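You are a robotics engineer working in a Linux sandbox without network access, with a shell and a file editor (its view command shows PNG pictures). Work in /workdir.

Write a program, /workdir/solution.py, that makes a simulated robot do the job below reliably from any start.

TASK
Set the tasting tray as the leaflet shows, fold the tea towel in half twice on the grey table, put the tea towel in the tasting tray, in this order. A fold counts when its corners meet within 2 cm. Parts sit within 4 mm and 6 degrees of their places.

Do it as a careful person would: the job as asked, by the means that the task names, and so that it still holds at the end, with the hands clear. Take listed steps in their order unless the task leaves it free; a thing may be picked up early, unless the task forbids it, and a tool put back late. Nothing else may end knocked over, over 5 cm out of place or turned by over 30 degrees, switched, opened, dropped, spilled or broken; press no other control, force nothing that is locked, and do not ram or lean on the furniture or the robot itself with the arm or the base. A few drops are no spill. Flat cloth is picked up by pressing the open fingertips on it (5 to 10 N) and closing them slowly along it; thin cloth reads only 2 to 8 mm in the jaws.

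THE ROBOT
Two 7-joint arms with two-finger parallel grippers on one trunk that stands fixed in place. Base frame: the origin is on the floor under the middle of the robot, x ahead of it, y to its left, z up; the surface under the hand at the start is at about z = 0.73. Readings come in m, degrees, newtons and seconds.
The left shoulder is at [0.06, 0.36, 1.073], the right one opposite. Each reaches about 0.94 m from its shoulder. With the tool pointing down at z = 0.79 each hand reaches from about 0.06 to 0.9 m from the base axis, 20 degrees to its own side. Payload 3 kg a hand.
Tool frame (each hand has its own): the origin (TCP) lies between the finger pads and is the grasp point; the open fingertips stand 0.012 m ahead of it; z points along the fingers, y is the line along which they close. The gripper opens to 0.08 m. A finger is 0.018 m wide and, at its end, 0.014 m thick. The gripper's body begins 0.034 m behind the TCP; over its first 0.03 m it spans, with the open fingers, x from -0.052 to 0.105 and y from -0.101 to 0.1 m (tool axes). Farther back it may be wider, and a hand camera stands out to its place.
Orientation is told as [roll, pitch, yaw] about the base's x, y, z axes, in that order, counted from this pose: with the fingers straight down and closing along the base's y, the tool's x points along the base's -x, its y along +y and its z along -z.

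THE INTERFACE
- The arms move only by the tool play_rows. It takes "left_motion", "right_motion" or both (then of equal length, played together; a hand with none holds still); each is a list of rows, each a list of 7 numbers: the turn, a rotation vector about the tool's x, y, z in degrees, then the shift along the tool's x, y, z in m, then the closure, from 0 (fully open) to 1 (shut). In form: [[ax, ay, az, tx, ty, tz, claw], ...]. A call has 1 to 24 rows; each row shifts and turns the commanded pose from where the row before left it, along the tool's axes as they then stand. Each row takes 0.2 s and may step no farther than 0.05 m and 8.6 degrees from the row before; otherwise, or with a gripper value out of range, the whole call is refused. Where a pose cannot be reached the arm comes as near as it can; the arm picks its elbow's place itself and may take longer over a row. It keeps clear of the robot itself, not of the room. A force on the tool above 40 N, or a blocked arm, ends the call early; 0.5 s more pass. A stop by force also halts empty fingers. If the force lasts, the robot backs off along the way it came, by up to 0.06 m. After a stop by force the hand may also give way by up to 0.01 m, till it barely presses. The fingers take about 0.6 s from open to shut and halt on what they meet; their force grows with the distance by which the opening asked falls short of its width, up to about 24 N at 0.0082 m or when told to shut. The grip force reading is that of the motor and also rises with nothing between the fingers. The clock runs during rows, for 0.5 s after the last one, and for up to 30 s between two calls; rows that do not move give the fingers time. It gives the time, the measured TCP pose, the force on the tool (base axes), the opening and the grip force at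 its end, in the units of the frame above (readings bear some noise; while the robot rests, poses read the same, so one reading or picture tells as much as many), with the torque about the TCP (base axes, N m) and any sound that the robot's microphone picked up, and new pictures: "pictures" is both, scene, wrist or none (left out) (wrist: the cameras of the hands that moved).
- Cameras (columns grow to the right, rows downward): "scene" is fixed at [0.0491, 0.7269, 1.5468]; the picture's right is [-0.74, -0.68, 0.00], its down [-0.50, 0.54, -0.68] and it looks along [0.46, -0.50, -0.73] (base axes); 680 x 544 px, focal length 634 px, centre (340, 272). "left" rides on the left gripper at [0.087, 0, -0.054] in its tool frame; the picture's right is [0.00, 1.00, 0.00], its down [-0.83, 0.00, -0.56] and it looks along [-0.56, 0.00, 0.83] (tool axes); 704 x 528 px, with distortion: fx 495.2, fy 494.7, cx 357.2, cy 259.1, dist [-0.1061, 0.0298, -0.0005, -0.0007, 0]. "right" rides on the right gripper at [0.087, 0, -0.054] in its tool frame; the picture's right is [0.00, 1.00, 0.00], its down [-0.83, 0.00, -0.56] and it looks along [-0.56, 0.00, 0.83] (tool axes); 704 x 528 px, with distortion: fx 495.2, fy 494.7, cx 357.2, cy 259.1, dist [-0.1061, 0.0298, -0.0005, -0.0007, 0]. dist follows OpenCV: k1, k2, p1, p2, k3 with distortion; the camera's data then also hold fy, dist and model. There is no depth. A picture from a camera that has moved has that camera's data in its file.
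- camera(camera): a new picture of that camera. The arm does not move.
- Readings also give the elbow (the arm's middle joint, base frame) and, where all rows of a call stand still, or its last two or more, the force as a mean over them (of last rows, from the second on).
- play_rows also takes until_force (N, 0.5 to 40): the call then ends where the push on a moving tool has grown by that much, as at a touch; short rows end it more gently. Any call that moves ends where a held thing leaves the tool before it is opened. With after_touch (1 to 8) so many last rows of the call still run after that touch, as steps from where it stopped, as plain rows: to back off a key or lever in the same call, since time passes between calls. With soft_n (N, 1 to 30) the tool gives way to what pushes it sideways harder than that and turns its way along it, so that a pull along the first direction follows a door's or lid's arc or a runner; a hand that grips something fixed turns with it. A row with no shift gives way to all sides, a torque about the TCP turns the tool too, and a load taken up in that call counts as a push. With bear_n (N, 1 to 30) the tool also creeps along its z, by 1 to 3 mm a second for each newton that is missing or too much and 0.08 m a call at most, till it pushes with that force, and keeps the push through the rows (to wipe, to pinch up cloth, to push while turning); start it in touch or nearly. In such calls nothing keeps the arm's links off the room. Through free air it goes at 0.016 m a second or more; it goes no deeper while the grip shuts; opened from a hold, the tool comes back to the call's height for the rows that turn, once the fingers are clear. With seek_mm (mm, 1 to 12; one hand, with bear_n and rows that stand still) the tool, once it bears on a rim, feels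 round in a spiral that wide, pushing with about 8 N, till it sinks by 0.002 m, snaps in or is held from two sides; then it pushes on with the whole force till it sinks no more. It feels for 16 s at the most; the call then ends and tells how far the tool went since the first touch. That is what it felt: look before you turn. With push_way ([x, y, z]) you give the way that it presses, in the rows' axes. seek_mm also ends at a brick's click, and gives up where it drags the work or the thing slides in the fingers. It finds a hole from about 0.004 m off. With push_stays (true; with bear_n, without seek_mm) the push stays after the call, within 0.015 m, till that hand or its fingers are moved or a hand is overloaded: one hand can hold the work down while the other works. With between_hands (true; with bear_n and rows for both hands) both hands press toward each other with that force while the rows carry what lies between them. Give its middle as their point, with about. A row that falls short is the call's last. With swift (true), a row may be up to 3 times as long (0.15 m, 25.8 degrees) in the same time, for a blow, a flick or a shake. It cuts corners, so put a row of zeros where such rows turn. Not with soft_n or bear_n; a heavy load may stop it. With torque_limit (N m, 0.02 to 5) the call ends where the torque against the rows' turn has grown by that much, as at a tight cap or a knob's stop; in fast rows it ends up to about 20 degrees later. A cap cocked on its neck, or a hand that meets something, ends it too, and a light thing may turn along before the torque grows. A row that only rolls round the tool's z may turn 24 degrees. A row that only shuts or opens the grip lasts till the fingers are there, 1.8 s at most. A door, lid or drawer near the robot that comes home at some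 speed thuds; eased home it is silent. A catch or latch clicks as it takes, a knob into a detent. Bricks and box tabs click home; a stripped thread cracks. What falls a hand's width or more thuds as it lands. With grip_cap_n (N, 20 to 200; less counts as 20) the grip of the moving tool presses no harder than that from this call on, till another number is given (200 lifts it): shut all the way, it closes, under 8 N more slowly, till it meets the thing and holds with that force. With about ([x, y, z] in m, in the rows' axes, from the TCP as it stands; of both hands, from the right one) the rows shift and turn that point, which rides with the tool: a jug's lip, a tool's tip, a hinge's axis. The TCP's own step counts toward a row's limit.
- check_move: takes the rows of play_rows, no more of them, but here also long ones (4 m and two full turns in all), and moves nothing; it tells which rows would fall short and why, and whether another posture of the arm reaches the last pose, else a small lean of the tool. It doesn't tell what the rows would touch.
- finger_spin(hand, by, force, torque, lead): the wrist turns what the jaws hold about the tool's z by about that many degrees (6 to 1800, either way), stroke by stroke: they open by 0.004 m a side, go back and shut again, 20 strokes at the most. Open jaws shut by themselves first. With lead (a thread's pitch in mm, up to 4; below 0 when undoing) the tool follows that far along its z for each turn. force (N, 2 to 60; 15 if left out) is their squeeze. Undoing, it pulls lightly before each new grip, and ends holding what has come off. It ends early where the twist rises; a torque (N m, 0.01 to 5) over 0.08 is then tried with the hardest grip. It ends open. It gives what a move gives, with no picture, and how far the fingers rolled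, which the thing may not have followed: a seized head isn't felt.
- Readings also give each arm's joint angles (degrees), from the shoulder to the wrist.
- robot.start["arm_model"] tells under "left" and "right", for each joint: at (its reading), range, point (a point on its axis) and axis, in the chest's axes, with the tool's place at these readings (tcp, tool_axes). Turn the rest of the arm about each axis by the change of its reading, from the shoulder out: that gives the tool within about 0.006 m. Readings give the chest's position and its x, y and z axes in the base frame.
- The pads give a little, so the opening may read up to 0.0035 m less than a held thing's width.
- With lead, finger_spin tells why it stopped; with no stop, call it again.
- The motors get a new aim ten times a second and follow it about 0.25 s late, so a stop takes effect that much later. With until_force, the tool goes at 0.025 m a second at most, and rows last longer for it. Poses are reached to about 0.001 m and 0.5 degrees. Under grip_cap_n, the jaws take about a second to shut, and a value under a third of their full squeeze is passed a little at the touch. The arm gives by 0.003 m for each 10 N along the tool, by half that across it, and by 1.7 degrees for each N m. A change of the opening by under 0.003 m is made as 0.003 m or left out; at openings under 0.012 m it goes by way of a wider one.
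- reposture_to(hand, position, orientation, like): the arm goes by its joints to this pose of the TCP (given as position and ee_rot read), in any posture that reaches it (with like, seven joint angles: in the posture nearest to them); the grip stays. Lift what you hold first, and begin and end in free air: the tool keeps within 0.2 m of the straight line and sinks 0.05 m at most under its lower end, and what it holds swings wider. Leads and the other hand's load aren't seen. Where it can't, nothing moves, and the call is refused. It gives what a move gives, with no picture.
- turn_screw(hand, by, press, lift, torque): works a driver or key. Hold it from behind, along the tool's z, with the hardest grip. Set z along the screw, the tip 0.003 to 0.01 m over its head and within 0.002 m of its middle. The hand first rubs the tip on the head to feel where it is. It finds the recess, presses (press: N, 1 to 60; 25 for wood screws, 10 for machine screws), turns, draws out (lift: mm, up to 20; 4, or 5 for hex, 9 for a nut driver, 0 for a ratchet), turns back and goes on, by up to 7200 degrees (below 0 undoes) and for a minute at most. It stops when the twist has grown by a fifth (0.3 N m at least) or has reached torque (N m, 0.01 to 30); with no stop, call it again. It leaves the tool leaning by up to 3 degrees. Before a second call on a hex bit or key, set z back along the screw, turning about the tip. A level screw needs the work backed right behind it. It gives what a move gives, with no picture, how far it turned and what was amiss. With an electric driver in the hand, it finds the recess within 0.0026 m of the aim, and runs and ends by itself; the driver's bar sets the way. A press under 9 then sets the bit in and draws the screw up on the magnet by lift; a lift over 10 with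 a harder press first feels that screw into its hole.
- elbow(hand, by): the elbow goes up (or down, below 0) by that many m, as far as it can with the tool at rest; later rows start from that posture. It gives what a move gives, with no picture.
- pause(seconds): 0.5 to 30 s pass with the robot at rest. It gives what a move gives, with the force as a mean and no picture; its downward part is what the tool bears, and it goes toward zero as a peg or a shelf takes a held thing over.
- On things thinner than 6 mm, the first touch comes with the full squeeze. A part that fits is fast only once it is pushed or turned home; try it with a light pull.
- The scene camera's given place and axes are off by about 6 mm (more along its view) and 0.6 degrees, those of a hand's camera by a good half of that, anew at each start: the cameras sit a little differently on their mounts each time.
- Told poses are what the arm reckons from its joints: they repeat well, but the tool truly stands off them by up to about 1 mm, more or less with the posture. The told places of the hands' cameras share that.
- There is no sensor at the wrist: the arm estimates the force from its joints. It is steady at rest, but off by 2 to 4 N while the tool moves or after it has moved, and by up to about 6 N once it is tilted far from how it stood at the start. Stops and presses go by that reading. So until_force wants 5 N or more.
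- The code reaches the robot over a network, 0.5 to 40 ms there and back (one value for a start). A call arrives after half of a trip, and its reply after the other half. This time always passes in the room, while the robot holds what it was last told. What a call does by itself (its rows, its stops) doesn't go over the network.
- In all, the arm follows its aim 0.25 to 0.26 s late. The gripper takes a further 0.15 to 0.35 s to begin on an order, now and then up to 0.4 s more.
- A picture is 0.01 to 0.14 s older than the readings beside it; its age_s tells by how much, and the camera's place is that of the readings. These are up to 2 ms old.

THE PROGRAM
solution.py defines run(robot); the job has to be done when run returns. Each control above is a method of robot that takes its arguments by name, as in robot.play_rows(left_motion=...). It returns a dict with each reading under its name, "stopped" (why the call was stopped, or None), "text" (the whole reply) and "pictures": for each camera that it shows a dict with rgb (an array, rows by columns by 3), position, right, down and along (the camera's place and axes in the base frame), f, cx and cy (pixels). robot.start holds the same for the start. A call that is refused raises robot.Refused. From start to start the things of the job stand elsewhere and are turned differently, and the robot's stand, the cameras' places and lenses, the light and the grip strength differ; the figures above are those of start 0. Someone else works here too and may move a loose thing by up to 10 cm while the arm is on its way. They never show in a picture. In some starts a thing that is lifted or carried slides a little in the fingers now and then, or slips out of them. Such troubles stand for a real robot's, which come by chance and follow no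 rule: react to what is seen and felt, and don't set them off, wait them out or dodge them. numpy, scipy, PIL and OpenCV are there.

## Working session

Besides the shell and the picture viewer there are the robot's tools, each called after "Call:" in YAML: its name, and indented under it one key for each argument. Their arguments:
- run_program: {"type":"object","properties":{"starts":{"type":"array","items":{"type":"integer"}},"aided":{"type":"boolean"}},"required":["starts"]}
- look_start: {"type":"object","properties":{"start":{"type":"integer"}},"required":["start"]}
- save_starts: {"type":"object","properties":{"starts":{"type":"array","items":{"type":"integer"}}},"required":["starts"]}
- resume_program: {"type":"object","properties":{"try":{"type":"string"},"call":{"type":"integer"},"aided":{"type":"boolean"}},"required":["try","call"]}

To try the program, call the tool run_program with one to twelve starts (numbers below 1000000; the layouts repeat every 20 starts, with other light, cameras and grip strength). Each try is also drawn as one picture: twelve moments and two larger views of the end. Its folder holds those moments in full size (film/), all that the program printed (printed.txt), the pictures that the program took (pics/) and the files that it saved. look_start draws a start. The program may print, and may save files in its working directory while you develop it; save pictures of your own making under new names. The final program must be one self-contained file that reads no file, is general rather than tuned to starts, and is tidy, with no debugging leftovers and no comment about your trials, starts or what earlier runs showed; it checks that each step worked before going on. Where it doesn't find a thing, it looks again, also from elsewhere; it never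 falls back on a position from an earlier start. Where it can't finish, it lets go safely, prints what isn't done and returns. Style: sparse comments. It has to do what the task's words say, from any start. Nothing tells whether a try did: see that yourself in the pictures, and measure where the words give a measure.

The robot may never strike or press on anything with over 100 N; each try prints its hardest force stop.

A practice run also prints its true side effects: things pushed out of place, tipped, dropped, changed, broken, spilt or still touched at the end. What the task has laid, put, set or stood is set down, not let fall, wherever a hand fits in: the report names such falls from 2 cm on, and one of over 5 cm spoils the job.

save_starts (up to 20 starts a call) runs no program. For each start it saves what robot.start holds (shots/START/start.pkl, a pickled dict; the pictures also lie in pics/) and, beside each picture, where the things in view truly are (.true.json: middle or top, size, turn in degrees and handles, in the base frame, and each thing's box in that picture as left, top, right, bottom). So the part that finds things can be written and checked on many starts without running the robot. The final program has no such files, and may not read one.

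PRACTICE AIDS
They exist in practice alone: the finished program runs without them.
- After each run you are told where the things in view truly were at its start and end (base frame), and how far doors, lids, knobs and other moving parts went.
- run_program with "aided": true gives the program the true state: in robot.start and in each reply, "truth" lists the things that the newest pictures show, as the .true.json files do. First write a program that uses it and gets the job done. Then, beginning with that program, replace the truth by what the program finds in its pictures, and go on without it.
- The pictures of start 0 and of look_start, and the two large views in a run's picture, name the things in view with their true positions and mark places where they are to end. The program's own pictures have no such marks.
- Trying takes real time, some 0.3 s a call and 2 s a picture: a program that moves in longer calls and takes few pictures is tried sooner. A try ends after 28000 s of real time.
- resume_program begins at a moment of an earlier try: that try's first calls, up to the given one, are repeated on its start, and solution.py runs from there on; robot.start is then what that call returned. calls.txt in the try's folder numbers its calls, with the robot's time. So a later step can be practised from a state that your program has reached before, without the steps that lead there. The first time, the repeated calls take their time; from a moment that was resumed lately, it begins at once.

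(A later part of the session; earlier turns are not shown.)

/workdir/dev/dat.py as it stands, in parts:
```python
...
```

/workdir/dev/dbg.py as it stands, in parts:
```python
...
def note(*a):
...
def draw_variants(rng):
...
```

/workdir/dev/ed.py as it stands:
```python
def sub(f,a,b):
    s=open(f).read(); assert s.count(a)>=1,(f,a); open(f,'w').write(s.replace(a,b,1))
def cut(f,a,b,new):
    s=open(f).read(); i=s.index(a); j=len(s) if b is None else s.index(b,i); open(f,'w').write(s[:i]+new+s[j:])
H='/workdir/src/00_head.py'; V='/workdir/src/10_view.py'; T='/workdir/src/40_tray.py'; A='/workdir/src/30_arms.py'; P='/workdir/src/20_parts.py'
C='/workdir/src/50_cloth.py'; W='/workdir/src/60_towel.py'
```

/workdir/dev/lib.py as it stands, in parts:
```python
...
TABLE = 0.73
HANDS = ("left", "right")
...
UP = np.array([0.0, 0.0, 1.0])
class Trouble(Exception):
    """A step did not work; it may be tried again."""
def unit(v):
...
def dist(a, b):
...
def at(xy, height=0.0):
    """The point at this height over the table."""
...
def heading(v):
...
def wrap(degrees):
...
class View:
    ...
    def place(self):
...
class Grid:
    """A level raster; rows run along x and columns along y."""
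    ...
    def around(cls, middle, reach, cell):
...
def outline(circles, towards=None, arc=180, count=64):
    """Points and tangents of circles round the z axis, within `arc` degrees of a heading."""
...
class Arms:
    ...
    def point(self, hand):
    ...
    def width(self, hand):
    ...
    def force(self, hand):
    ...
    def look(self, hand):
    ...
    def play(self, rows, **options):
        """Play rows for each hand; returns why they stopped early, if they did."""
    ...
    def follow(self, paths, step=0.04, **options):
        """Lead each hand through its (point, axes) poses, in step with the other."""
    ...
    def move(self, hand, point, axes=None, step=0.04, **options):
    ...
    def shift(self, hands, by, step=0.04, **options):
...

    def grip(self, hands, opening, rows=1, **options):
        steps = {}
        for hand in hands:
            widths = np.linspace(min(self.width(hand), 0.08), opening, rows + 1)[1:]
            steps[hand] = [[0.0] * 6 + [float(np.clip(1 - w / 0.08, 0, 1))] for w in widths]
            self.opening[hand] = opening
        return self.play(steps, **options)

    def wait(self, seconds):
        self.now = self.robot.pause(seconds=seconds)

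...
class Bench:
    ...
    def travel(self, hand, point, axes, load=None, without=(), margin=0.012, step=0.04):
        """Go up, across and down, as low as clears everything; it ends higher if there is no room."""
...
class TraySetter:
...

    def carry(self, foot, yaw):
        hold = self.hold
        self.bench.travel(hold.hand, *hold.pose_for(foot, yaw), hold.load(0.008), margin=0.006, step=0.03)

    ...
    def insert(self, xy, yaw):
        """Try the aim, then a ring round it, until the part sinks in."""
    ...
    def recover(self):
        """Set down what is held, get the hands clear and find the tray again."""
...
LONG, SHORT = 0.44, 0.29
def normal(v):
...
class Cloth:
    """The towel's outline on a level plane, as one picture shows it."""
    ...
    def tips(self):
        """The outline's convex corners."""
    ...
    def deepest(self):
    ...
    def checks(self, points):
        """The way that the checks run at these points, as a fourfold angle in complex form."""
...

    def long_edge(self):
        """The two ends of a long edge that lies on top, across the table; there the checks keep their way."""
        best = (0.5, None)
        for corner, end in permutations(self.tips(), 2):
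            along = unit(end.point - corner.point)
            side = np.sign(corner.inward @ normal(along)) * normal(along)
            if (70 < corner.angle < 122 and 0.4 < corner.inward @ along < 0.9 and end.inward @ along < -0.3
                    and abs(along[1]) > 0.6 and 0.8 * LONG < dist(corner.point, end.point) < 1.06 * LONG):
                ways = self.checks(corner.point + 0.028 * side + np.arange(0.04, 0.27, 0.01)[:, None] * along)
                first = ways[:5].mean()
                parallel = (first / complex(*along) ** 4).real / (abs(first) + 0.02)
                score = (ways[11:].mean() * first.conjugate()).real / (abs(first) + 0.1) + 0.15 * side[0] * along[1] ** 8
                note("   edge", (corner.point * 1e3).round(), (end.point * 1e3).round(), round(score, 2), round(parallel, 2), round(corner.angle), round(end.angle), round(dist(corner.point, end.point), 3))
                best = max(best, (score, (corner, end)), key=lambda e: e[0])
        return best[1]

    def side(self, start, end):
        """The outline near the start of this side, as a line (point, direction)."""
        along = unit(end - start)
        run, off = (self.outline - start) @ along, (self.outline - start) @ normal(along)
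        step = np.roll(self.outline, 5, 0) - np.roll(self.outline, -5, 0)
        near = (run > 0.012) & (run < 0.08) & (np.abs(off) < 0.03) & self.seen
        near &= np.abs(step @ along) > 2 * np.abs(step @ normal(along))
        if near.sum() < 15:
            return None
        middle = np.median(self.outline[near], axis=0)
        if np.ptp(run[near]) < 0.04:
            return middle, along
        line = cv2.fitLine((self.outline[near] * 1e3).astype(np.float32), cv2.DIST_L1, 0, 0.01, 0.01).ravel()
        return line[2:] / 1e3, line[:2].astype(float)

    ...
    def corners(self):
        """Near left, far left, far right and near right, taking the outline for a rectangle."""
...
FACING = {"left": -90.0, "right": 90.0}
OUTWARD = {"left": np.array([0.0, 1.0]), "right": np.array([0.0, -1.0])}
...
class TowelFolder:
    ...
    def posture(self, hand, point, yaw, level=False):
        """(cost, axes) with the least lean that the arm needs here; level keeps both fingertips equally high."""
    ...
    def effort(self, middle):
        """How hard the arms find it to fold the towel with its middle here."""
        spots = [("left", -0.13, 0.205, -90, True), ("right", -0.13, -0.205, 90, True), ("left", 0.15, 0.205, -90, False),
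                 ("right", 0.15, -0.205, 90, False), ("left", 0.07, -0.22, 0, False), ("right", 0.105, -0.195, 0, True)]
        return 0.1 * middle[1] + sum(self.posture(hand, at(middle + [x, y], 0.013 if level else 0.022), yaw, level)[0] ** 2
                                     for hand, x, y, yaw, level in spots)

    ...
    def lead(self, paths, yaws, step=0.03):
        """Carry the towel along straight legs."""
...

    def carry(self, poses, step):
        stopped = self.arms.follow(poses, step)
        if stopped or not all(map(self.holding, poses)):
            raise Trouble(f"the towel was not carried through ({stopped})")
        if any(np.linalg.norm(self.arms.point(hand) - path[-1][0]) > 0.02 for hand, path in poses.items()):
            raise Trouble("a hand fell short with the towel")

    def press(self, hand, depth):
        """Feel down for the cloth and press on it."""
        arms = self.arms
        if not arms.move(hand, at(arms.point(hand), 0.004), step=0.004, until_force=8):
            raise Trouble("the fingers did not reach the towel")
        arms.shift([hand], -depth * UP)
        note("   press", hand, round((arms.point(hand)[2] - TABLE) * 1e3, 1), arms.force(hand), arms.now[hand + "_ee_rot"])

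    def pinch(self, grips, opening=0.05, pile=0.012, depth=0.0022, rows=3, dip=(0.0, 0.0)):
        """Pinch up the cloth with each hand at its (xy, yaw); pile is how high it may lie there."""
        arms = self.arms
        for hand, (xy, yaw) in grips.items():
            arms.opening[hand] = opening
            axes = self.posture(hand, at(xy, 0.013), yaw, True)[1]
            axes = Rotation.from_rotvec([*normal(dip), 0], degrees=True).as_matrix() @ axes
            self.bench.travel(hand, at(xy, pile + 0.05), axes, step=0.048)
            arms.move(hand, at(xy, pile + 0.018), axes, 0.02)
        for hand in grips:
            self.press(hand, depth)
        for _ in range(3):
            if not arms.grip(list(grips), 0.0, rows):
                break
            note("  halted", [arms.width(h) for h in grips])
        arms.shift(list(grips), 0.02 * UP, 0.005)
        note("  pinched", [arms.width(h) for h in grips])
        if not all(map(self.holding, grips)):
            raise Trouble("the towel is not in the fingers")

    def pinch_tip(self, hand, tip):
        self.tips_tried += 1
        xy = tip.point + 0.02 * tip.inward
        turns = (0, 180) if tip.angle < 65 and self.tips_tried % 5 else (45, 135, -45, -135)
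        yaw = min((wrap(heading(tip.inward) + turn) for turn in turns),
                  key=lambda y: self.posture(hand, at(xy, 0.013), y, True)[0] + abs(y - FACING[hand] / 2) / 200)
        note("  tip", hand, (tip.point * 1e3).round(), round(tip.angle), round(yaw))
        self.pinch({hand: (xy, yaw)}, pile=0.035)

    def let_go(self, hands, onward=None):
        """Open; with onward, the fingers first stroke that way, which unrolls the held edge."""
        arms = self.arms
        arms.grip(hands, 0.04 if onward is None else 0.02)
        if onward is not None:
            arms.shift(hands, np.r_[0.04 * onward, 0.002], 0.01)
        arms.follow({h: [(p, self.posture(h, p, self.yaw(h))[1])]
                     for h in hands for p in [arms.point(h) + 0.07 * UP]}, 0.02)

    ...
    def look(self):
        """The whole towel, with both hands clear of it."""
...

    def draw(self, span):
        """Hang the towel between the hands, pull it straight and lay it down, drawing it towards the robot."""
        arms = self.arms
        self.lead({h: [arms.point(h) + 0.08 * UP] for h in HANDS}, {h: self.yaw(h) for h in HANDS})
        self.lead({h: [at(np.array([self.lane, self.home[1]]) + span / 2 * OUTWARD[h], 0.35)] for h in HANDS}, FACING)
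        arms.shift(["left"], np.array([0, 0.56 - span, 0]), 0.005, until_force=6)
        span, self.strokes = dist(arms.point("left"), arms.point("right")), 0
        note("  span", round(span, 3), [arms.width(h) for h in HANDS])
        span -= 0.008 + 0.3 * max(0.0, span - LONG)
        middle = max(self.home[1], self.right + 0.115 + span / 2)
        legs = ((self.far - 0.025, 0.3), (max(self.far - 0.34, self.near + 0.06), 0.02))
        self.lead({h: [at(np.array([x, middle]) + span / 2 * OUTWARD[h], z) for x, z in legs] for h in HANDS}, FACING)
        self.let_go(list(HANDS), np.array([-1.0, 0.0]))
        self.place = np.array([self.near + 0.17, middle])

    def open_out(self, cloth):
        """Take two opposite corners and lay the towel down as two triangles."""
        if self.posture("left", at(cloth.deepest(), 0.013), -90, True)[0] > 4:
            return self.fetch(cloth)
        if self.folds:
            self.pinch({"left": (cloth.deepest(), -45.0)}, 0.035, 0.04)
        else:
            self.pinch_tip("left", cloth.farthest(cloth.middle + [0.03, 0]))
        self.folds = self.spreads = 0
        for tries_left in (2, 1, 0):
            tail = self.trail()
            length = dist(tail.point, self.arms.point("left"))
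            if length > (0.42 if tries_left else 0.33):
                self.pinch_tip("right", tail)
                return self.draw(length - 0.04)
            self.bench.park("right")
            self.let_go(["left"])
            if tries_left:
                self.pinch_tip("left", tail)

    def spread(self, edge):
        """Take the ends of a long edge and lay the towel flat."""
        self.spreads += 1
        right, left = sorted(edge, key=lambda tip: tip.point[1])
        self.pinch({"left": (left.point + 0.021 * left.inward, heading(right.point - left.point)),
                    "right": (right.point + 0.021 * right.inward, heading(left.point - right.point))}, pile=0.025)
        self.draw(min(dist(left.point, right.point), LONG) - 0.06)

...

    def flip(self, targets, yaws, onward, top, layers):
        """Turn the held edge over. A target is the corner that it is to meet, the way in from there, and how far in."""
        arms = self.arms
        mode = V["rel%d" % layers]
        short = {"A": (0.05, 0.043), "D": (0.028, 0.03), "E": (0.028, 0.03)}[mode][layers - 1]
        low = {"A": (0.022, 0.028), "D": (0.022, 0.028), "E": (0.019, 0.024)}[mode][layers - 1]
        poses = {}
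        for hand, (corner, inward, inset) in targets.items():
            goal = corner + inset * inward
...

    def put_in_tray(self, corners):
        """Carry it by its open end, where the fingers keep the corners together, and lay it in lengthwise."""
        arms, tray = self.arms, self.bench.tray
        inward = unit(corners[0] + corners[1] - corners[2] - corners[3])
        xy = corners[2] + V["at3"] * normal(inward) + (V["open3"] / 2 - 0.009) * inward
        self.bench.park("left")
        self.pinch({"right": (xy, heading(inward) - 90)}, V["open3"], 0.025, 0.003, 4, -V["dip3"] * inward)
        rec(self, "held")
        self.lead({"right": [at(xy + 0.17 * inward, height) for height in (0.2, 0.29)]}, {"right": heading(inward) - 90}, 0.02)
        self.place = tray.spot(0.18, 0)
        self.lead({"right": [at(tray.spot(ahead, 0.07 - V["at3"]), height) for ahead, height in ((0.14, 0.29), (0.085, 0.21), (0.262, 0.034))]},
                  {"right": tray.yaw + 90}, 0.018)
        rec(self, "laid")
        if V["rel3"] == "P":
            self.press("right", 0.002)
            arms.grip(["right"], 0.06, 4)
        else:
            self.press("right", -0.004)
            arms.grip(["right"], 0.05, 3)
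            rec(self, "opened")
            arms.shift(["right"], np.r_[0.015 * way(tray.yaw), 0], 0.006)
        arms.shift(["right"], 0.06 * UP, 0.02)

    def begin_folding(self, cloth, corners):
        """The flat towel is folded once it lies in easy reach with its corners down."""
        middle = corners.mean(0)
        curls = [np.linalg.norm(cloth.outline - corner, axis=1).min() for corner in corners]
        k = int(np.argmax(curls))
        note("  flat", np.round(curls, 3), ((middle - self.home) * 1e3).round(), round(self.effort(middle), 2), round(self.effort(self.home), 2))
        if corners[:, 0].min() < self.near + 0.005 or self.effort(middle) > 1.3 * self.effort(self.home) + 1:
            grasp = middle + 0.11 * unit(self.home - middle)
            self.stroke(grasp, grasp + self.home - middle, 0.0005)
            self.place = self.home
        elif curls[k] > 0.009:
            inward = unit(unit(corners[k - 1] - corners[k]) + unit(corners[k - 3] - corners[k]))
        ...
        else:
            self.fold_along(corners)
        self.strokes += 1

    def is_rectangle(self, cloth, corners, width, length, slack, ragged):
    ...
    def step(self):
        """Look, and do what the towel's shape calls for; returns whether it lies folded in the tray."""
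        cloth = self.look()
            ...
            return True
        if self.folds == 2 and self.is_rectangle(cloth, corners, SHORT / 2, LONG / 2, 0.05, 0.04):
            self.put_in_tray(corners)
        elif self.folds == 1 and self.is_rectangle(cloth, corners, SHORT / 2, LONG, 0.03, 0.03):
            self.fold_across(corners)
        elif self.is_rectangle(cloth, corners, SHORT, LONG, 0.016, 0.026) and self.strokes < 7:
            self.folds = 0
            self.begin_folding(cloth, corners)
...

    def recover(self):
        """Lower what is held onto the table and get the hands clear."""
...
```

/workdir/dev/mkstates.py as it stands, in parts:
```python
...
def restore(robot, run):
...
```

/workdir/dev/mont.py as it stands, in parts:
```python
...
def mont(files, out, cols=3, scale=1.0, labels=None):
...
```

View /workdir/view/a.png

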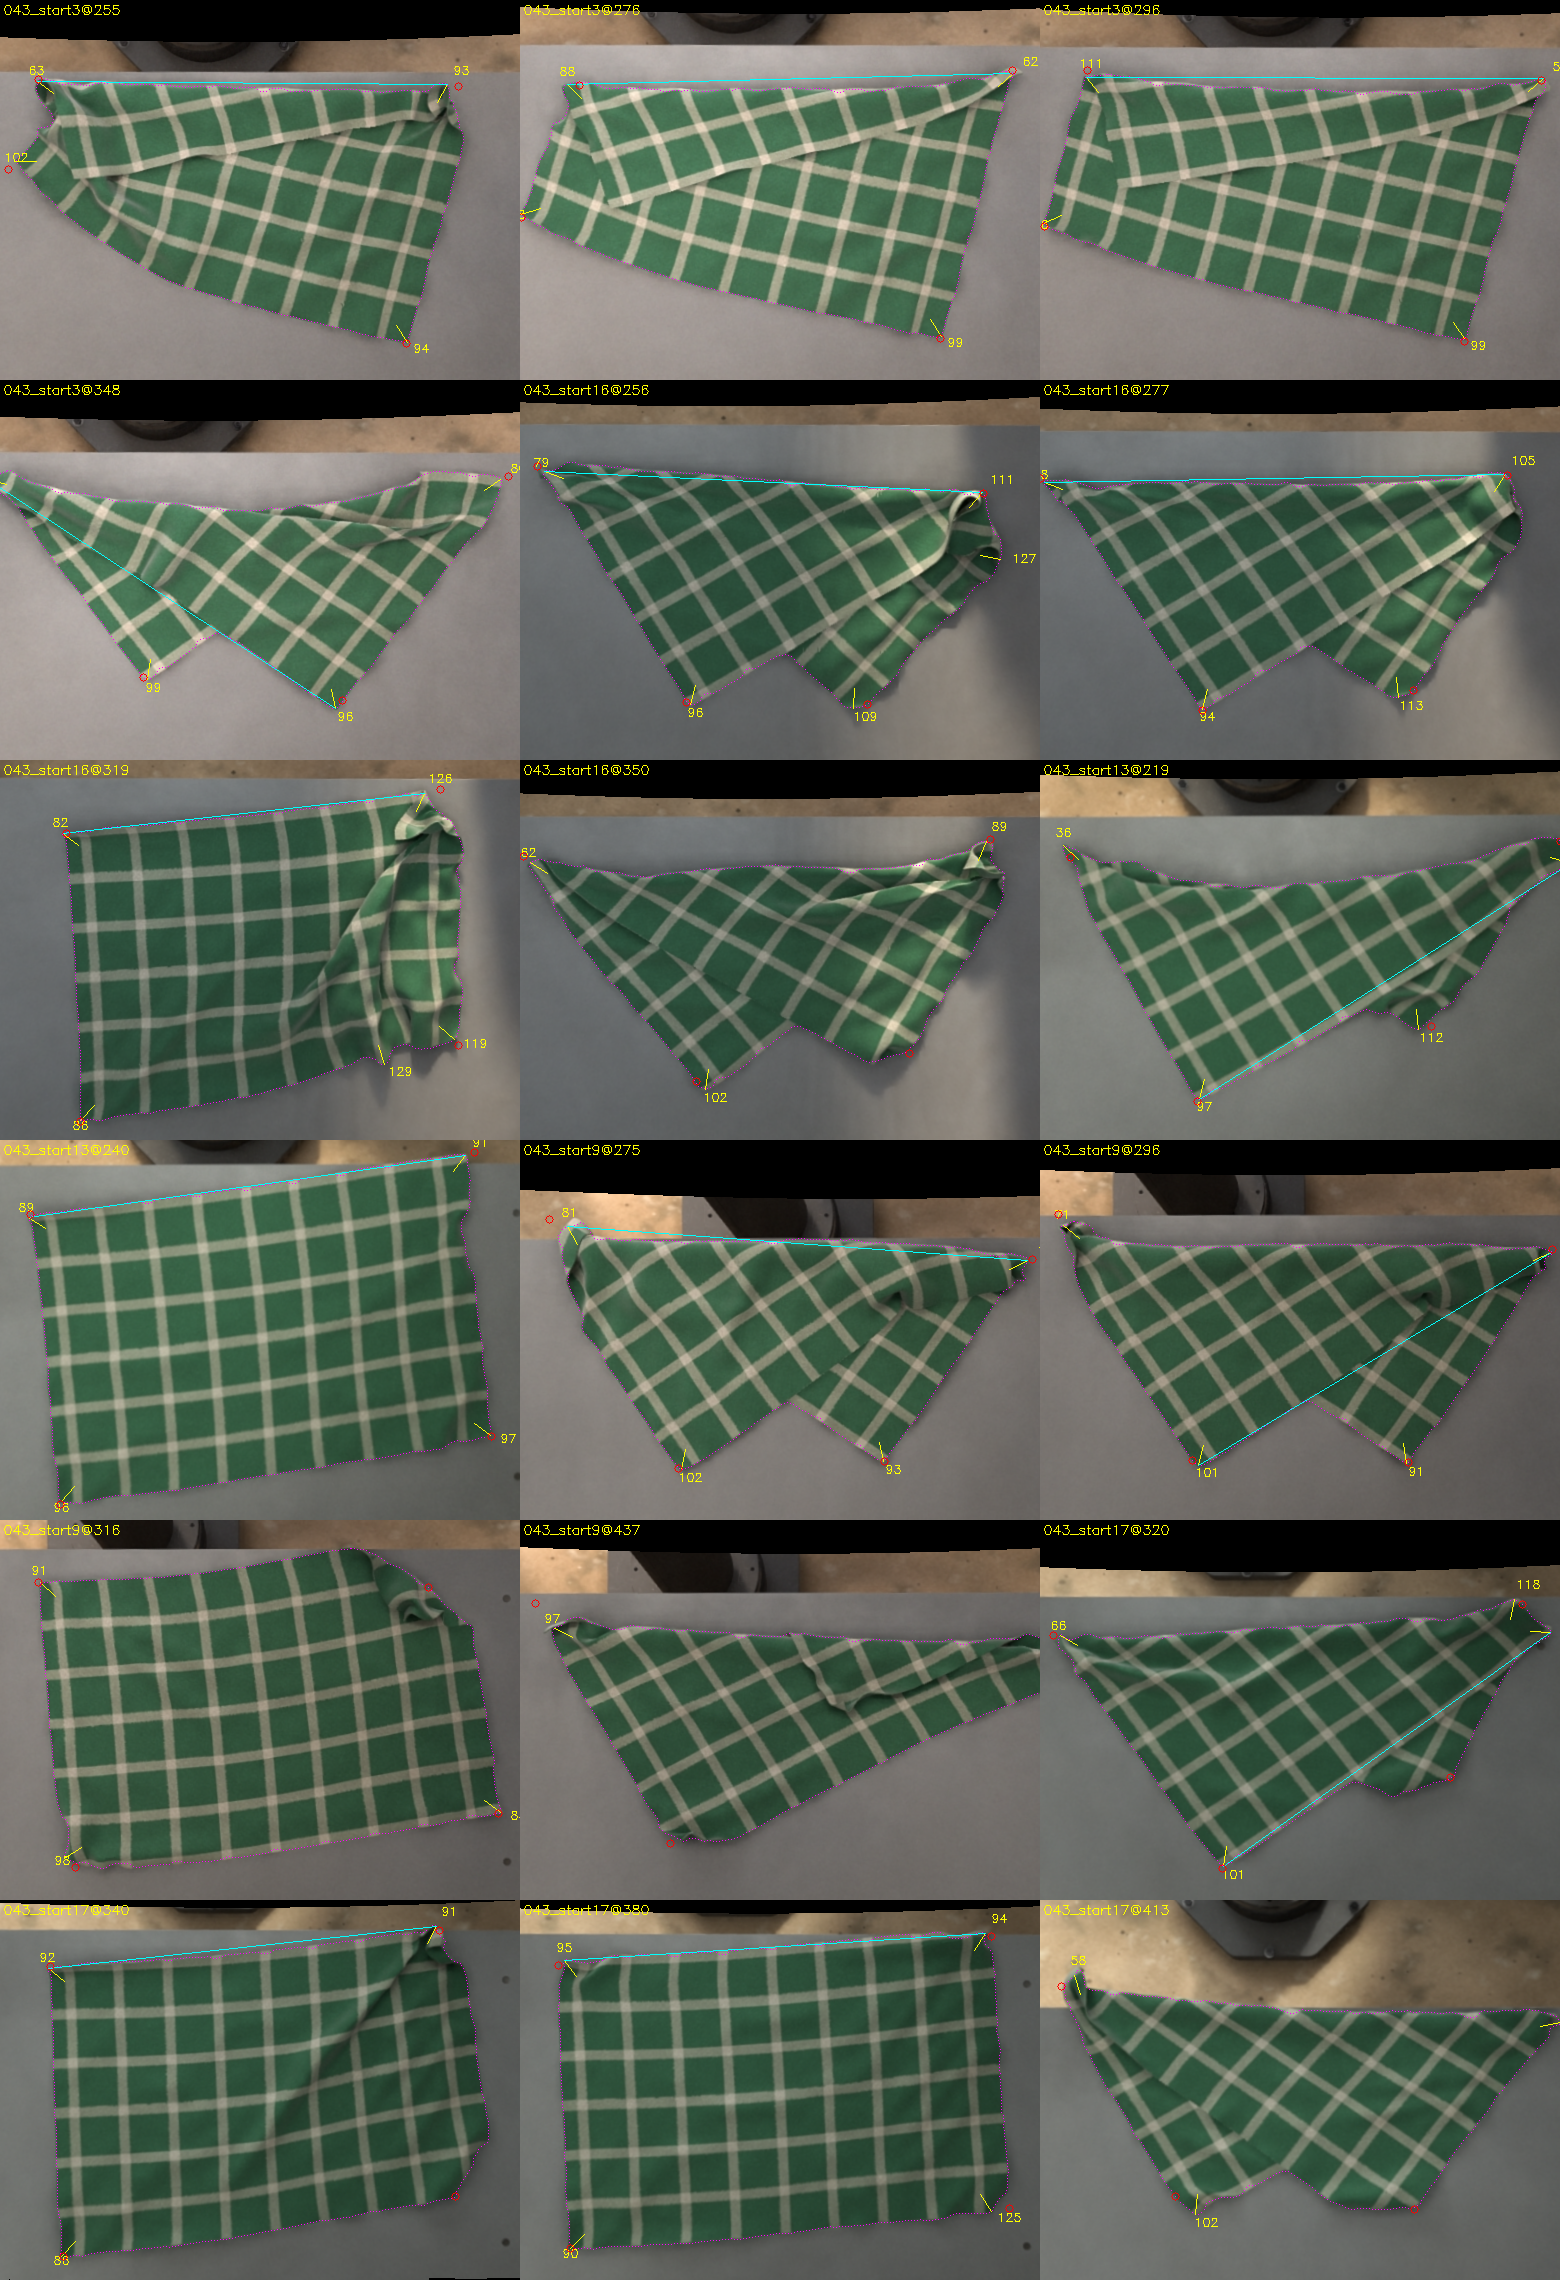

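```bash
cd /workdir; mkdir -p bak/src_043; cp src/*.py bak/src_043/; python3 - <<'E'
import sys; sys.path.insert(0,'dev')
from ed import *
cut(C,'    def long_edge(self):','    def side(self','''    def long_edge(self):
        """The two ends of the neatest long edge that lies on top, across the table; the checks run with it."""
        best = (np.inf, None)
        for corner, end in permutations(self.tips(), 2):
            along, length = unit(end.point - corner.point), dist(corner.point, end.point)
            side = np.sign(corner.inward @ normal(along)) * normal(along)
            if (70 < corner.angle < 122 and 0.4 < corner.inward @ along < 0.9 and end.inward @ along < -0.3
                    and abs(along[1]) > 0.6 and 0.8 * LONG < length < 1.06 * LONG):
                ways = self.checks(corner.point + 0.028 * side + np.arange(0.04, 0.27, 0.01)[:, None] * along)
                first = ways[:5].mean()
                parallel = (first / complex(*along) ** 4).real / (abs(first) + 0.02)
                steady = (ways[11:].mean() * first.conjugate()).real / (abs(first) + 0.1)
                flaws = abs(length - LONG) / 0.02 + sum(max(0, tip.angle - 98) for tip in (corner, end)) / 15 - 0.3 * side[0]
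                note("   edge", (corner.point * 1e3).round(), (end.point * 1e3).round(), round(steady, 2), round(parallel, 2), round(flaws, 2))
                if parallel > 0.84 and steady > 0.38:
                    best = min(best, (flaws, (corner, end)), key=lambda e: e[0])
        return best[1]

''')
cut(W,'    def draw(self, span):','    def open_out','''    def draw(self, span, most):
        """Hang the towel between the hands, pull it straight and lay it down, drawing it towards the robot."""
        arms = self.arms
        self.lead({h: [arms.point(h) + 0.08 * UP] for h in HANDS}, {h: self.yaw(h) for h in HANDS})
        self.lead({h: [at(np.array([self.lane, self.home[1]]) + span / 2 * OUTWARD[h], 0.36)] for h in HANDS}, FACING, 0.04)
        arms.shift(["left"], np.array([0, most - span, 0]), 0.005, until_force=7)
        span, self.strokes = dist(arms.point("left"), arms.point("right")), 0
        note("  span", round(span, 3), [arms.width(h) for h in HANDS], V["lay"])
        span -= 0.006 + 0.3 * max(0.0, span - LONG)
        middle = max(self.home[1], self.right + 0.115 + span / 2)

        def legs(*places):
            return {h: [at(np.array([x, middle]) + span / 2 * OUTWARD[h], z) for x, z in places] for h in HANDS}

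        self.lead(legs((self.far - 0.02, 0.35), (self.far - 0.02, 0.335)), FACING)
        rec(self, "drawn")
        end = max(self.far - 0.37, self.near + 0.045)
        self.lead(legs((self.far - 0.12, 0.26), (end + 0.03, 0.04), (end, 0.02)), FACING, V["lay"])
        self.let_go(list(HANDS), np.array([-1.0, 0.0]) * V["sweep"])
        self.place = np.array([self.near + 0.17, middle])

''')
sub(W,'return self.draw(length - 0.04)','return self.draw(min(length - 0.04, 0.46), 0.505)')
sub(W,'self.draw(min(dist(left.point, right.point), LONG) - 0.06)','self.draw(min(dist(left.point, right.point), LONG) - 0.05, LONG - 0.012)')
cut(W,'    def flip(self','    def put_in_tray','''    def halve(self, grips, half, opening, crease, inward):
        """Pinch up the middle line, let both halves hang and lay them down together, with the fold at crease."""
        self.pinch(grips, opening, depth=V["depth"], rows=4)
        self.folds += 1
        self.place = crease + half / 2 * inward
        rec(self, "held")
        middle = np.mean([xy for xy, _ in grips.values()], axis=0)
        reach = {h: (dist(xy, middle) + V["taut"]) * np.sign((xy - middle) @ normal(inward)) * normal(inward) for h, (xy, _) in grips.items()}
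        yaws = {h: min((heading(inward) + 90, heading(inward) - 90), key=lambda y: abs(wrap(y - yaw))) for h, (_, yaw) in grips.items()}
        top = half + 0.035
        self.lead({h: [at(xy, top), at(crease + (half + 0.05) * inward + reach[h], top)] for h, (xy, _) in grips.items()}, yaws, 0.02)
        rec(self, "hung")
        self.lead({h: [at(crease + run * inward + reach[h], z) for run, z in ((half - 0.03, half - 0.03), (0.03, 0.04), (0, 0.02))]
                   for h in grips}, yaws, V["lay2"])
        rec(self, "laid")
        self.let_go(list(grips), -inward * V["sweep2"])

    def fold_across(self, corners):
        """The short edges come together."""
        near, far = corners[[0, 3]].mean(0), corners[[1, 2]].mean(0)
        ahead = unit(far - near)
        rec(self, "flat", False, corners=corners, V=V)
        grips = {"left": (far - 0.02 * ahead, heading(ahead)), "right": (near + 0.02 * ahead, heading(ahead))}
        self.halve(grips, LONG / 2, V["open1"], np.array([self.home[0], max(self.right + 0.34, 0.14)]), np.array([0.0, -1.0]))

    def fold_along(self, corners):
        """The near and the far edge come together."""
        left, right = corners[[0, 1]].mean(0), corners[[2, 3]].mean(0)
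        leftward = unit(left - right)
        grips = {"left": (left - 0.022 * leftward, heading(-leftward)), "right": (right + 0.02 * leftward, heading(leftward))}
        self.halve(grips, SHORT / 2, V["open2"], corners.mean(0) - [0.08, 0], np.array([1.0, 0.0]))

''')
sub(W,'''        spots = [("left", -0.13, 0.205, -90, True), ("right", -0.13, -0.205, 90, True), ("left", 0.15, 0.205, -90, False),
                 ("right", 0.15, -0.205, 90, False), ("left", 0.07, -0.22, 0, False), ("right", 0.105, -0.195, 0, True)]
        return 0.1 * middle[1] + sum(self.posture(hand, at(middle + [x, y], 0.013 if level else 0.022), yaw, level)[0] ** 2
                                     for hand, x, y, yaw, level in spots)''','''        spots = [("left", -0.13, 0.205, -90), ("right", -0.13, -0.205, 90), ("left", 0.125, 0, 0), ("right", -0.125, 0, 0)]
        return 0.1 * middle[1] + sum(self.posture(hand, at(middle + [x, y], 0.013), yaw, True)[0] ** 2 for hand, x, y, yaw in spots)''')
sub(W,'''        elif curls[k] > 0.009:''','''        elif curls[k] > 0.012 and self.strokes < 3:''')
sub(W,'''        else:
            self.fold_along(corners)
        self.strokes += 1''','''        else:
            self.fold_across(corners)
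        self.strokes += 1''')
sub(W,'''        if self.folds == 2 and self.is_rectangle(cloth, corners, SHORT / 2, LONG / 2, 0.05, 0.04):
            self.put_in_tray(corners)
        elif self.folds == 1 and self.is_rectangle(cloth, corners, SHORT / 2, LONG, 0.03, 0.03):
            self.fold_across(corners)
        elif self.is_rectangle(cloth, corners, SHORT, LONG, 0.016, 0.026) and self.strokes < 7:''','''        if self.folds == 2 and V["carry"] and self.is_rectangle(cloth, corners, SHORT / 2, LONG / 2, 0.05, 0.04):
            self.put_in_tray(corners)
        elif self.folds == 1 and self.is_rectangle(cloth, corners, SHORT, LONG / 2, 0.04, 0.04):
            self.fold_along(corners)
        elif self.is_rectangle(cloth, corners, SHORT, LONG, 0.022, 0.026) and self.strokes < 7:''')
sub(W,'''        arms.grip(hands, 0.04 if onward is None else 0.02)
        if onward is not None:''','''        onward = onward if np.any(onward) else None
        arms.grip(hands, 0.04 if onward is None else 0.02)
        if onward is not None:''')
sub(W,'''                return self.fetch''' if 0 else '''        if self.folds:
            self.pinch({"left": (cloth.deepest(), -45.0)}, 0.035, 0.04)
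        else:''','''        if self.folds:
            self.pinch({"left": (cloth.deepest(), -45.0)}, 0.035, 0.04)
        else:''')
E
cat dev/states.py | cut -c1-200 | tail -12
./rs 012_start3 4 'CHOICES=dict(trail=[.035],lay=[.04],sweep=[1],depth=[.0022],taut=[.002],lay2=[.025],sweep2=[.5],open1=[.05],open2=[.07],carry=[0])'
```

```text
    row, yaw, bench.near_edge, bench.leaflet, mount = STATES[run]
    bench.tray, bench.seated = Tray(np.array(row), yaw), list(LEAFLET_ORDER)
    for h in HANDS:
        bench.arms.mount[h][:] = mount[h]
        note("mount", h, np.round(bench.arms.mount[h] * 1e3, 1))
    return bench
def towel(bench, shot=True):
    if shot: bench.arms.robot.camera(camera="scene")
    t = bench.arms.robot.truth["tea towel"]
    c = np.array(t["own_corners"])
    note("  TOWEL", c.round(3).tolist(), t["lies_open"], {k: v for k, v in t.items() if k not in ("name", "own_corners", "lies_open", "corners", "box", "centre")})
    return c
```

Call:
resume_program:
  try: "039_start3"
  call: 303
  aided: true

```text
start 3: the program ran to its end; ended at 587 s after 62 calls; force stops 0; side effects: none; picture: runs/044_start3/film.png
truly, at the start (base frame, m): tasting cup middle [0.478, -0.13, 0.763], turned -100.0 degrees; infuser basket middle [0.587, -0.091, 0.757], turned 41.0 degrees; cup lid middle [0.709, 0.056, 0.743], turned 77.0 degrees; sand timer middle [0.71, -0.126, 0.772], turned -134.0 degrees; leaf caddy middle [0.485, -0.044, 0.753], turned -141.0 degrees; caddy lid middle [0.51, 0.06, 0.742], turned -75.0 degrees; tea towel middle [0.586, 0.281, 0.752], its own corners [[0.465, 0.27, 0.732], [0.576, 0.24, 0.731], [0.716, 0.368, 0.732], [0.685, 0.277, 0.766]], 19% lying open; grey table top [0.68, 0.015, 0.73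], turned -90.0 degrees; tasting tray top [0.643, -0.315, 0.736], turned -90.0 degrees; tasting tray middle [0.595, -0.315, 0.744], turned -90.0 degrees; tasting tray leaflet middle [0.868, 0.018, 0.863], turned -90.0 degrees
truly, at the end (base frame, m): tasting cup middle [0.458, -0.248, 0.769], turned -121.0 degrees; infuser basket middle [0.458, -0.247, 0.787], turned 41.0 degrees; cup lid middle [0.458, -0.246, 0.821], turned 96.0 degrees; sand timer middle [0.458, -0.323, 0.778], turned -55.0 degrees; leaf caddy middle [0.458, -0.388, 0.759], turned 169.0 degrees; caddy lid middle [0.458, -0.388, 0.787], turned -6.0 degrees; tea towel middle [0.497, 0.044, 0.737], its own corners [[0.579, -0.045, 0.736], [0.559, -0.042, 0.733], [0.57, -0.066, 0.741], [0.536, -0.058, 0.731]], 26% lying open; grey table top [0.68, 0.015, 0.73], turned -90.0 degrees; tasting tray top [0.643, -0.315, 0.736], turned -90.0 degrees; tasting tray middle [0.595, -0.315, 0.744], turned -90.0 degrees; tasting tray leaflet middle [0.868, 0.018, 0.863], turned -90.0 degrees
```

```bash
cd /workdir; grep -v 'mount\|edge' runs/044_start3/log.txt | sed 's/T\[\[.*\]\] o/o/; s/\[\[.*\]\]$//' | cut -c1-120; python3 dev/dat.py 044_start3; cat > dev/pics.py <<'E'
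import sys; sys.path.insert(0,'/workdir/dev')
from load import *
# pics.py scale cols run@n,n,... (scene pictures are cropped round the table)
scale,cols=float(sys.argv[1]),int(sys.argv[2]); out=[];names=[]
for a in sys.argv[3:]:
    run,ks=a.split('@'); d=f'/workdir/runs/{run}'
    fs=[f for f in sorted(os.listdir(d+'/pics'),key=lambda f:int(f.split('_')[0])) if f.endswith('.png') and not f.startswith('000')]
    ns=[int(l.split()[0][1:]) for l in open(d+'/trace.txt') if ' camera {' in l]
    F=dict(zip(ns,fs[-len(ns):]))
    for k in ks.split(','):
        f=F[int(k)]; im=cv2.imread(d+'/pics/'+f)
        if 'scene' in f: im=cv2.resize(im[60:420,100:580],(704,528),interpolation=cv2.INTER_CUBIC)
        out.append(im); names.append(f'{run}@{k}')
mont(out,'/workdir/view/a.png',cols,scale,names)
E
```

```text
   6  480 #6 LOOK 0 area 0.1258 True [287. 435. 278. 440.] rag 18 o0.96 S532/532 
   6  480 #6   flat [0.004 0.018 0.001 0.001] [-31.   4.] 0.02 0.01
  13  487 #10    press left 14.1 [ 0.9 -1.9  2.4] [0.2, -0.1, -97.3]
  19  494 #14 LOOK 0 area 0.1254 True [290. 437. 276. 430.] rag 19 o0.96 S526/526 
  19  494 #14   flat [0.004 0.019 0.    0.   ] [-7.  1.] 0.01 0.01
  25  501 #18    press left 15.7 [ 0.5 -1.2  0. ] [0.2, 0.0, -41.8]
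  33  508 #22 LOOK 0 area 0.1265 True [292. 440. 276. 431.] rag 10 o0.96 S526/526 
  33  508 #22   flat [0.004 0.003 0.001 0.002] [-6.  1.] 0.01 0.01
  40  520 #28    press left 14.1 [-0.9  0.9  5.6] [-0.1, -0.4, 2.5]
  43  522 #30    press right 14.1 [-1.1 -2.   4.5] [-0.1, 0.0, 2.3]
  59  533 #32   pinched [0.0026, 0.0026]
  88  553 #44 LOOK 1 area 0.0663 True [300. 223. 301. 222.] rag 10 o0.51 S301/301 
  95  564 #50    press left 14.7 [-0.7  0.1  5.6] [0.0, 0.0, -90.5]
  98  566 #52    press right 15.1 [-3.5 -2.4  7.3] [0.0, -0.1, 89.6]
 110  572 #54   pinched [0.0053, 0.0043]
6 look [[356,329,7],[621,321,19],[672,-99,6],[392,-110,16]]
14 look [[379,320,7],[645,318,19],[695,-101,7],[416,-109,16]]
22 look [[379,320,7],[661,335,15],[695,-101,7],[416,-109,16]]
33 held [[383,311,8],[668,318,15],[696,-85,6],[415,-95,16]] [657,118,34] w2.6 [413,108,32] w2.6
36 hung [[408,-131,34],[676,-135,39],[697,-179,46],[420,-174,39]]
38 laid [[397,-64,1],[675,-50,1],[698,-66,6],[416,-68,20]] [666,141,20] w2.6 [418,139,20] w2.6
44 look [[397,-64,1],[675,-50,1],[698,-66,6],[416,-68,20]]
55 held [[418,-58,1],[643,-51,1],[659,-69,8],[441,-63,20]] [546,134,35] w5.3 [544,-48,33] w4.3
57 hung [[666,-54,36],[659,-44,63],[685,-66,53],[641,-64,59]]
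59 laid [[589,-47,6],[571,-43,3],[582,-66,10],[546,-60,1]] [464,136,20] w5.3 [465,-48,23] w4.3
```

```bash
cd /workdir
python3 - <<'E'
import sys; sys.path.insert(0,'dev')
from ed import *
cut(A,'    def grip(self','    def wait','''    def grip(self, hands, opening, rows=1, still=np.zeros(3)):
        """Set the opening; the finger on the side that still points to keeps its place."""
        steps = {}
        for hand in hands:
            widths = np.linspace(min(self.width(hand), 0.08), opening, rows + 1)
            steps[hand] = [[0.0] * 3 + ((a - b) / 2 * still @ self.axes(hand)).tolist() + [float(np.clip(1 - b / 0.08, 0, 1))]
                           for a, b in zip(widths, widths[1:])]
            self.opening[hand] = opening
        return self.play(steps)

''')
cut(W,'    def carry(self','    def pinch_tip','''    def carry(self, poses, step):
        stopped = self.arms.follow(poses, step, swift=step > 0.05)
        if stopped or not all(map(self.holding, poses)):
            raise Trouble(f"the towel was not carried through ({stopped})")
        if any(np.linalg.norm(self.arms.point(hand) - path[-1][0]) > 0.02 for hand, path in poses.items()):
            raise Trouble("a hand fell short with the towel")

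    def press(self, hand, depth):
        """Feel down for the cloth and press on it."""
        arms = self.arms
        free = np.array(arms.now[hand + "_torque"])
        if not arms.move(hand, at(arms.point(hand), 0.004), step=0.004, until_force=8):
            raise Trouble("the fingers did not reach the towel")
        arms.shift([hand], -depth * UP)
        note("   press", hand, round((arms.point(hand)[2] - TABLE) * 1e3, 1), arms.force(hand), arms.now[hand + "_ee_rot"], free, arms.now[hand + "_torque"])

    def pinch(self, grips, opening=0.05, pile=0.012, depth=0.0022, still=(0.0, 0.0)):
        """Pinch up the cloth with each hand at its (xy, yaw); pile is how high it may lie there."""
        arms = self.arms
        for hand, (xy, yaw) in grips.items():
            arms.opening[hand] = opening
            axes = self.posture(hand, at(xy, 0.013), yaw, True)[1]
            self.bench.travel(hand, at(xy, pile + 0.05), axes, step=0.048)
            arms.move(hand, at(xy, pile + 0.018), axes, 0.02)
        for hand in grips:
            self.press(hand, depth)
        for _ in range(3):
            rows = int(max(map(arms.width, grips)) / 0.005) + 1 if np.any(still) else 3
            if not arms.grip(list(grips), 0.0, rows, np.r_[still, 0]):
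                break
            note("  halted", [arms.width(h) for h in grips])
        arms.grip(list(grips), 0.0)
        arms.shift(list(grips), 0.02 * UP, 0.005)
        note("  pinched", [arms.width(h) for h in grips])
        if not all(map(self.holding, grips)):
            raise Trouble("the towel is not in the fingers")

    def unpinch(self, hands, opening, still, depth=0.0022):
        """Press on the cloth and open, which draws the pinched ridge flat again."""
        arms = self.arms
        for hand in hands:
            self.press(hand, depth)
        rec(self, "pressed")
        for _ in range(3):
            if not arms.grip(hands, opening, int((opening - min(map(arms.width, hands))) / 0.005) + 1, np.r_[still, 0]):
                break
            note("  halted", [arms.width(h) for h in hands])
        arms.grip(hands, opening)
        rec(self, "opened")
        arms.shift(hands, 0.07 * UP, 0.015)

''')
cut(W,'    def halve(self','    def put_in_tray','''    def fold(self, ends, yaws, length, outward, goal):
        """Take an edge near its ends, let the other edge land at goal, lay half the towel behind it and come back over it."""
        arms, hands = self.arms, list(ends)
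        flap, opening, inset = V["flap"], V["open"], V["inset"]
        middle = np.mean(list(ends.values()), axis=0)
        side = {h: np.sign((ends[h] - middle) @ normal(outward)) for h in hands}
        first = normal(unit(middle - ends[hands[0]])) * side[hands[0]]
        self.pinch({h: (ends[h] - (flap + opening / 2) * first - inset * side[h] * normal(first), yaws[h] + wrap(heading(first) - heading(outward)))
                    for h in hands}, opening, depth=V["depth"], still=-first)
        self.folds += 1
        self.place = goal - length / 4 * outward
        rec(self, "held")
        held, span = flap + opening, dist(*(arms.point(h) for h in hands)) / 2 + V["taut"]
        hang, half = length - held + 0.012, length / 2 - held + 0.012

        def legs(*places):
            return {h: [at(goal + run * outward + span * side[h] * normal(outward), z) for run, z in places] for h in hands}

        self.lead({h: [at(arms.point(h) - 0.5 * hang * first, 0.8 * hang), at(arms.point(h) - 0.5 * hang * first, hang + 0.03)] for h in hands}, yaws)
        self.lead(legs((0.05, hang + 0.03), (0.05, hang + 0.015)), yaws)
        rec(self, "hung")
        self.lead(legs((-0.05, hang - 0.05), (-length / 2 - 0.01, half)), yaws, V["land"])
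        rec(self, "landed")
        self.lead(legs((-held - 0.3 * half, 0.7 * half + 0.005)), yaws, 0.02)
        rec(self, "sight")
        seen = {}
        for hand in hands:
            guess = goal + (span + inset) * side[hand] * normal(outward)
            cloth = Cloth(arms.look(hand), Grid.around(guess, 0.15, 0.001), self.bench.tray)
            rough = cloth.outline[((cloth.outline - guess) @ (outward + side[hand] * normal(outward))).argmax()]
            seen[hand] = cloth.corner(rough, -outward, -side[hand] * normal(outward))
            rec(self, "seen", False, hand=hand, guess=guess, seen=seen[hand])
            if seen[hand] is None or dist(seen[hand], guess) > 0.08:
                note("NOT SEEN", hand); seen[hand] = guess
        middle = np.mean(list(seen.values()), axis=0)
        last = normal(unit(middle - seen[hands[0]])) * side[hands[0]]
        poses = {}
        for hand in hands:
            xy = middle - held * last + span * side[hand] * normal(last)
            axes = self.posture(hand, at(xy, 0.013), yaws[hand] + wrap(heading(last) - heading(outward)), True)[1]
            poses[hand] = [(at(xy + V["over"] * last, 0.04), axes), (at(xy, 0.022), axes)]
        self.carry(poses, 0.012)
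        rec(self, "over")
        self.unpinch(hands, opening + 0.003, -last, V["depth"])

    def fold_across(self, corners):
        """The short edges come together."""
        rec(self, "flat", False, corners=corners, V=V)
        self.fold({"left": corners[3], "right": corners[2]}, {"left": 0.0, "right": 0.0}, LONG, np.array([0.0, -1.0]),
                  np.array([self.home[0], max(self.right + 0.13, -0.08)]))

    def fold_along(self, corners):
        """The near and the far edge come together."""
        self.fold({"left": corners[0], "right": corners[3]}, FACING, SHORT, np.array([-1.0, 0.0]),
                  np.array([np.clip(0.42, self.near + 0.07, self.far - 0.25), corners[:, 1].mean()]))

''')
sub(W,'''("left", 0.125, 0, 0), ("right", -0.125, 0, 0)]''','''("left", -0.125, -0.16, 0), ("right", 0.125, -0.16, 0)]''')
sub(W,'''V["open3"], 0.025, 0.003, 4, -V["dip3"] * inward)''','''V["open3"], 0.025, 0.003, inward)''')
E
grep -n "grip(" src/*.py | grep -v "def " | cut -c1-140; ./rs 012_start3 5 'CHOICES=dict(trail=[.035],lay=[.04],sweep=[1],depth=[.003],taut=[.001],flap=[.016],open=[.05],inset=[.02],land=[.05],over=[.012],carry=[0])'; sed -i 's/        try:\n//' dev/x1.py; cat > dev/x1.py <<'E'
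def run(robot):
    b = restore(robot, RUN)
    f = TowelFolder(b)
    draw_variants(np.random.default_rng(0))
    for _ in range(STEPS):
        try:
            if f.folds == 2 and not V["carry"]:
                c = f.look(); rec(f, "look", corners=c.corners()); break
            if f.step(): break
        except Trouble as t:
            note("TROUBLE", t); f.recover()
E
./rs 012_start3 5 'CHOICES=dict(trail=[.035],lay=[.04],sweep=[1],depth=[.003],taut=[.001],flap=[.016],open=[.05],inset=[.02],land=[.05],over=[.012],carry=[0])'
```

```text
src/40_tray.py:183:        arms.grip([hand], 0.0)
src/40_tray.py:253:        self.arms.grip([hand], min(self.arms.width(hand) + 0.012, 0.08))
src/40_tray.py:309:                arms.grip([hand], min(arms.width(hand) + 0.012, 0.08))
src/60_towel.py:112:            if not arms.grip(list(grips), 0.0, rows, np.r_[still, 0]):
src/60_towel.py:115:        arms.grip(list(grips), 0.0)
src/60_towel.py:128:            if not arms.grip(hands, opening, int((opening - min(map(arms.width, hands))) / 0.005) + 1, np.r_[still, 0]):
src/60_towel.py:131:        arms.grip(hands, opening)
src/60_towel.py:148:        arms.grip(hands, 0.04 if onward is None else 0.02)
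src/60_towel.py:337:            arms.grip(["right"], 0.06, 4)
src/60_towel.py:340:            arms.grip(["right"], 0.05, 3)
```

```bash
cd /workdir; python3 - <<'E'
import sys; sys.path.insert(0,'dev')
from ed import *
sub(W,'''[at(arms.point(h) - 0.5 * hang * first, 0.8 * hang), at(arms.point(h) - 0.5 * hang * first, hang + 0.03)] for h in hands}, yaws)''','''[at(arms.point(h), hang + 0.03)] for h in hands}, yaws)''')
E
./rs 012_start3 5 'CHOICES=dict(trail=[.035],lay=[.04],sweep=[1],depth=[.003],taut=[.001],flap=[.016],open=[.05],inset=[.02],land=[.05],over=[.012],carry=[0])'
```

```text
(no output)
```

Call:
resume_program:
  try: "039_start3"
  call: 303
  aided: true

```text
start 3: the program ran to its end; ended at 823 s after 181 calls; force stops 0; side effects: none; picture: runs/045_start3/film.png
truly, at the start (base frame, m): tasting cup middle [0.478, -0.13, 0.763], turned -100.0 degrees; infuser basket middle [0.587, -0.091, 0.757], turned 41.0 degrees; cup lid middle [0.709, 0.056, 0.743], turned 77.0 degrees; sand timer middle [0.71, -0.126, 0.772], turned -134.0 degrees; leaf caddy middle [0.485, -0.044, 0.753], turned -141.0 degrees; caddy lid middle [0.51, 0.06, 0.742], turned -75.0 degrees; tea towel middle [0.586, 0.281, 0.752], its own corners [[0.465, 0.27, 0.732], [0.576, 0.24, 0.731], [0.716, 0.368, 0.732], [0.685, 0.277, 0.766]], 19% lying open; grey table top [0.68, 0.015, 0.73], turned -90.0 degrees; tasting tray top [0.643, -0.315, 0.736], turned -90.0 degrees; tasting tray middle [0.595, -0.315, 0.744], turned -90.0 degrees; tasting tray leaflet middle [0.868, 0.018, 0.863], turned -90.0 degrees
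truly, at the end (base frame, m): tasting cup middle [0.458, -0.248, 0.769], turned -121.0 degrees; infuser basket middle [0.458, -0.247, 0.787], turned 41.0 degrees; cup lid middle [0.458, -0.246, 0.821], turned 96.0 degrees; sand timer middle [0.458, -0.323, 0.778], turned -55.0 degrees; leaf caddy middle [0.458, -0.388, 0.759], turned 169.0 degrees; caddy lid middle [0.458, -0.388, 0.787], turned -6.0 degrees; tea towel middle [0.448, 0.102, 0.736], its own corners [[0.553, -0.033, 0.738], [0.389, -0.098, 0.734], [0.589, 0.241, 0.731], [0.356, 0.319, 0.722]], 53% lying open; grey table top [0.68, 0.015, 0.73], turned -90.0 degrees; tasting tray top [0.643, -0.315, 0.736], turned -90.0 degrees; tasting tray middle [0.595, -0.315, 0.744], turned -90.0 degrees
```

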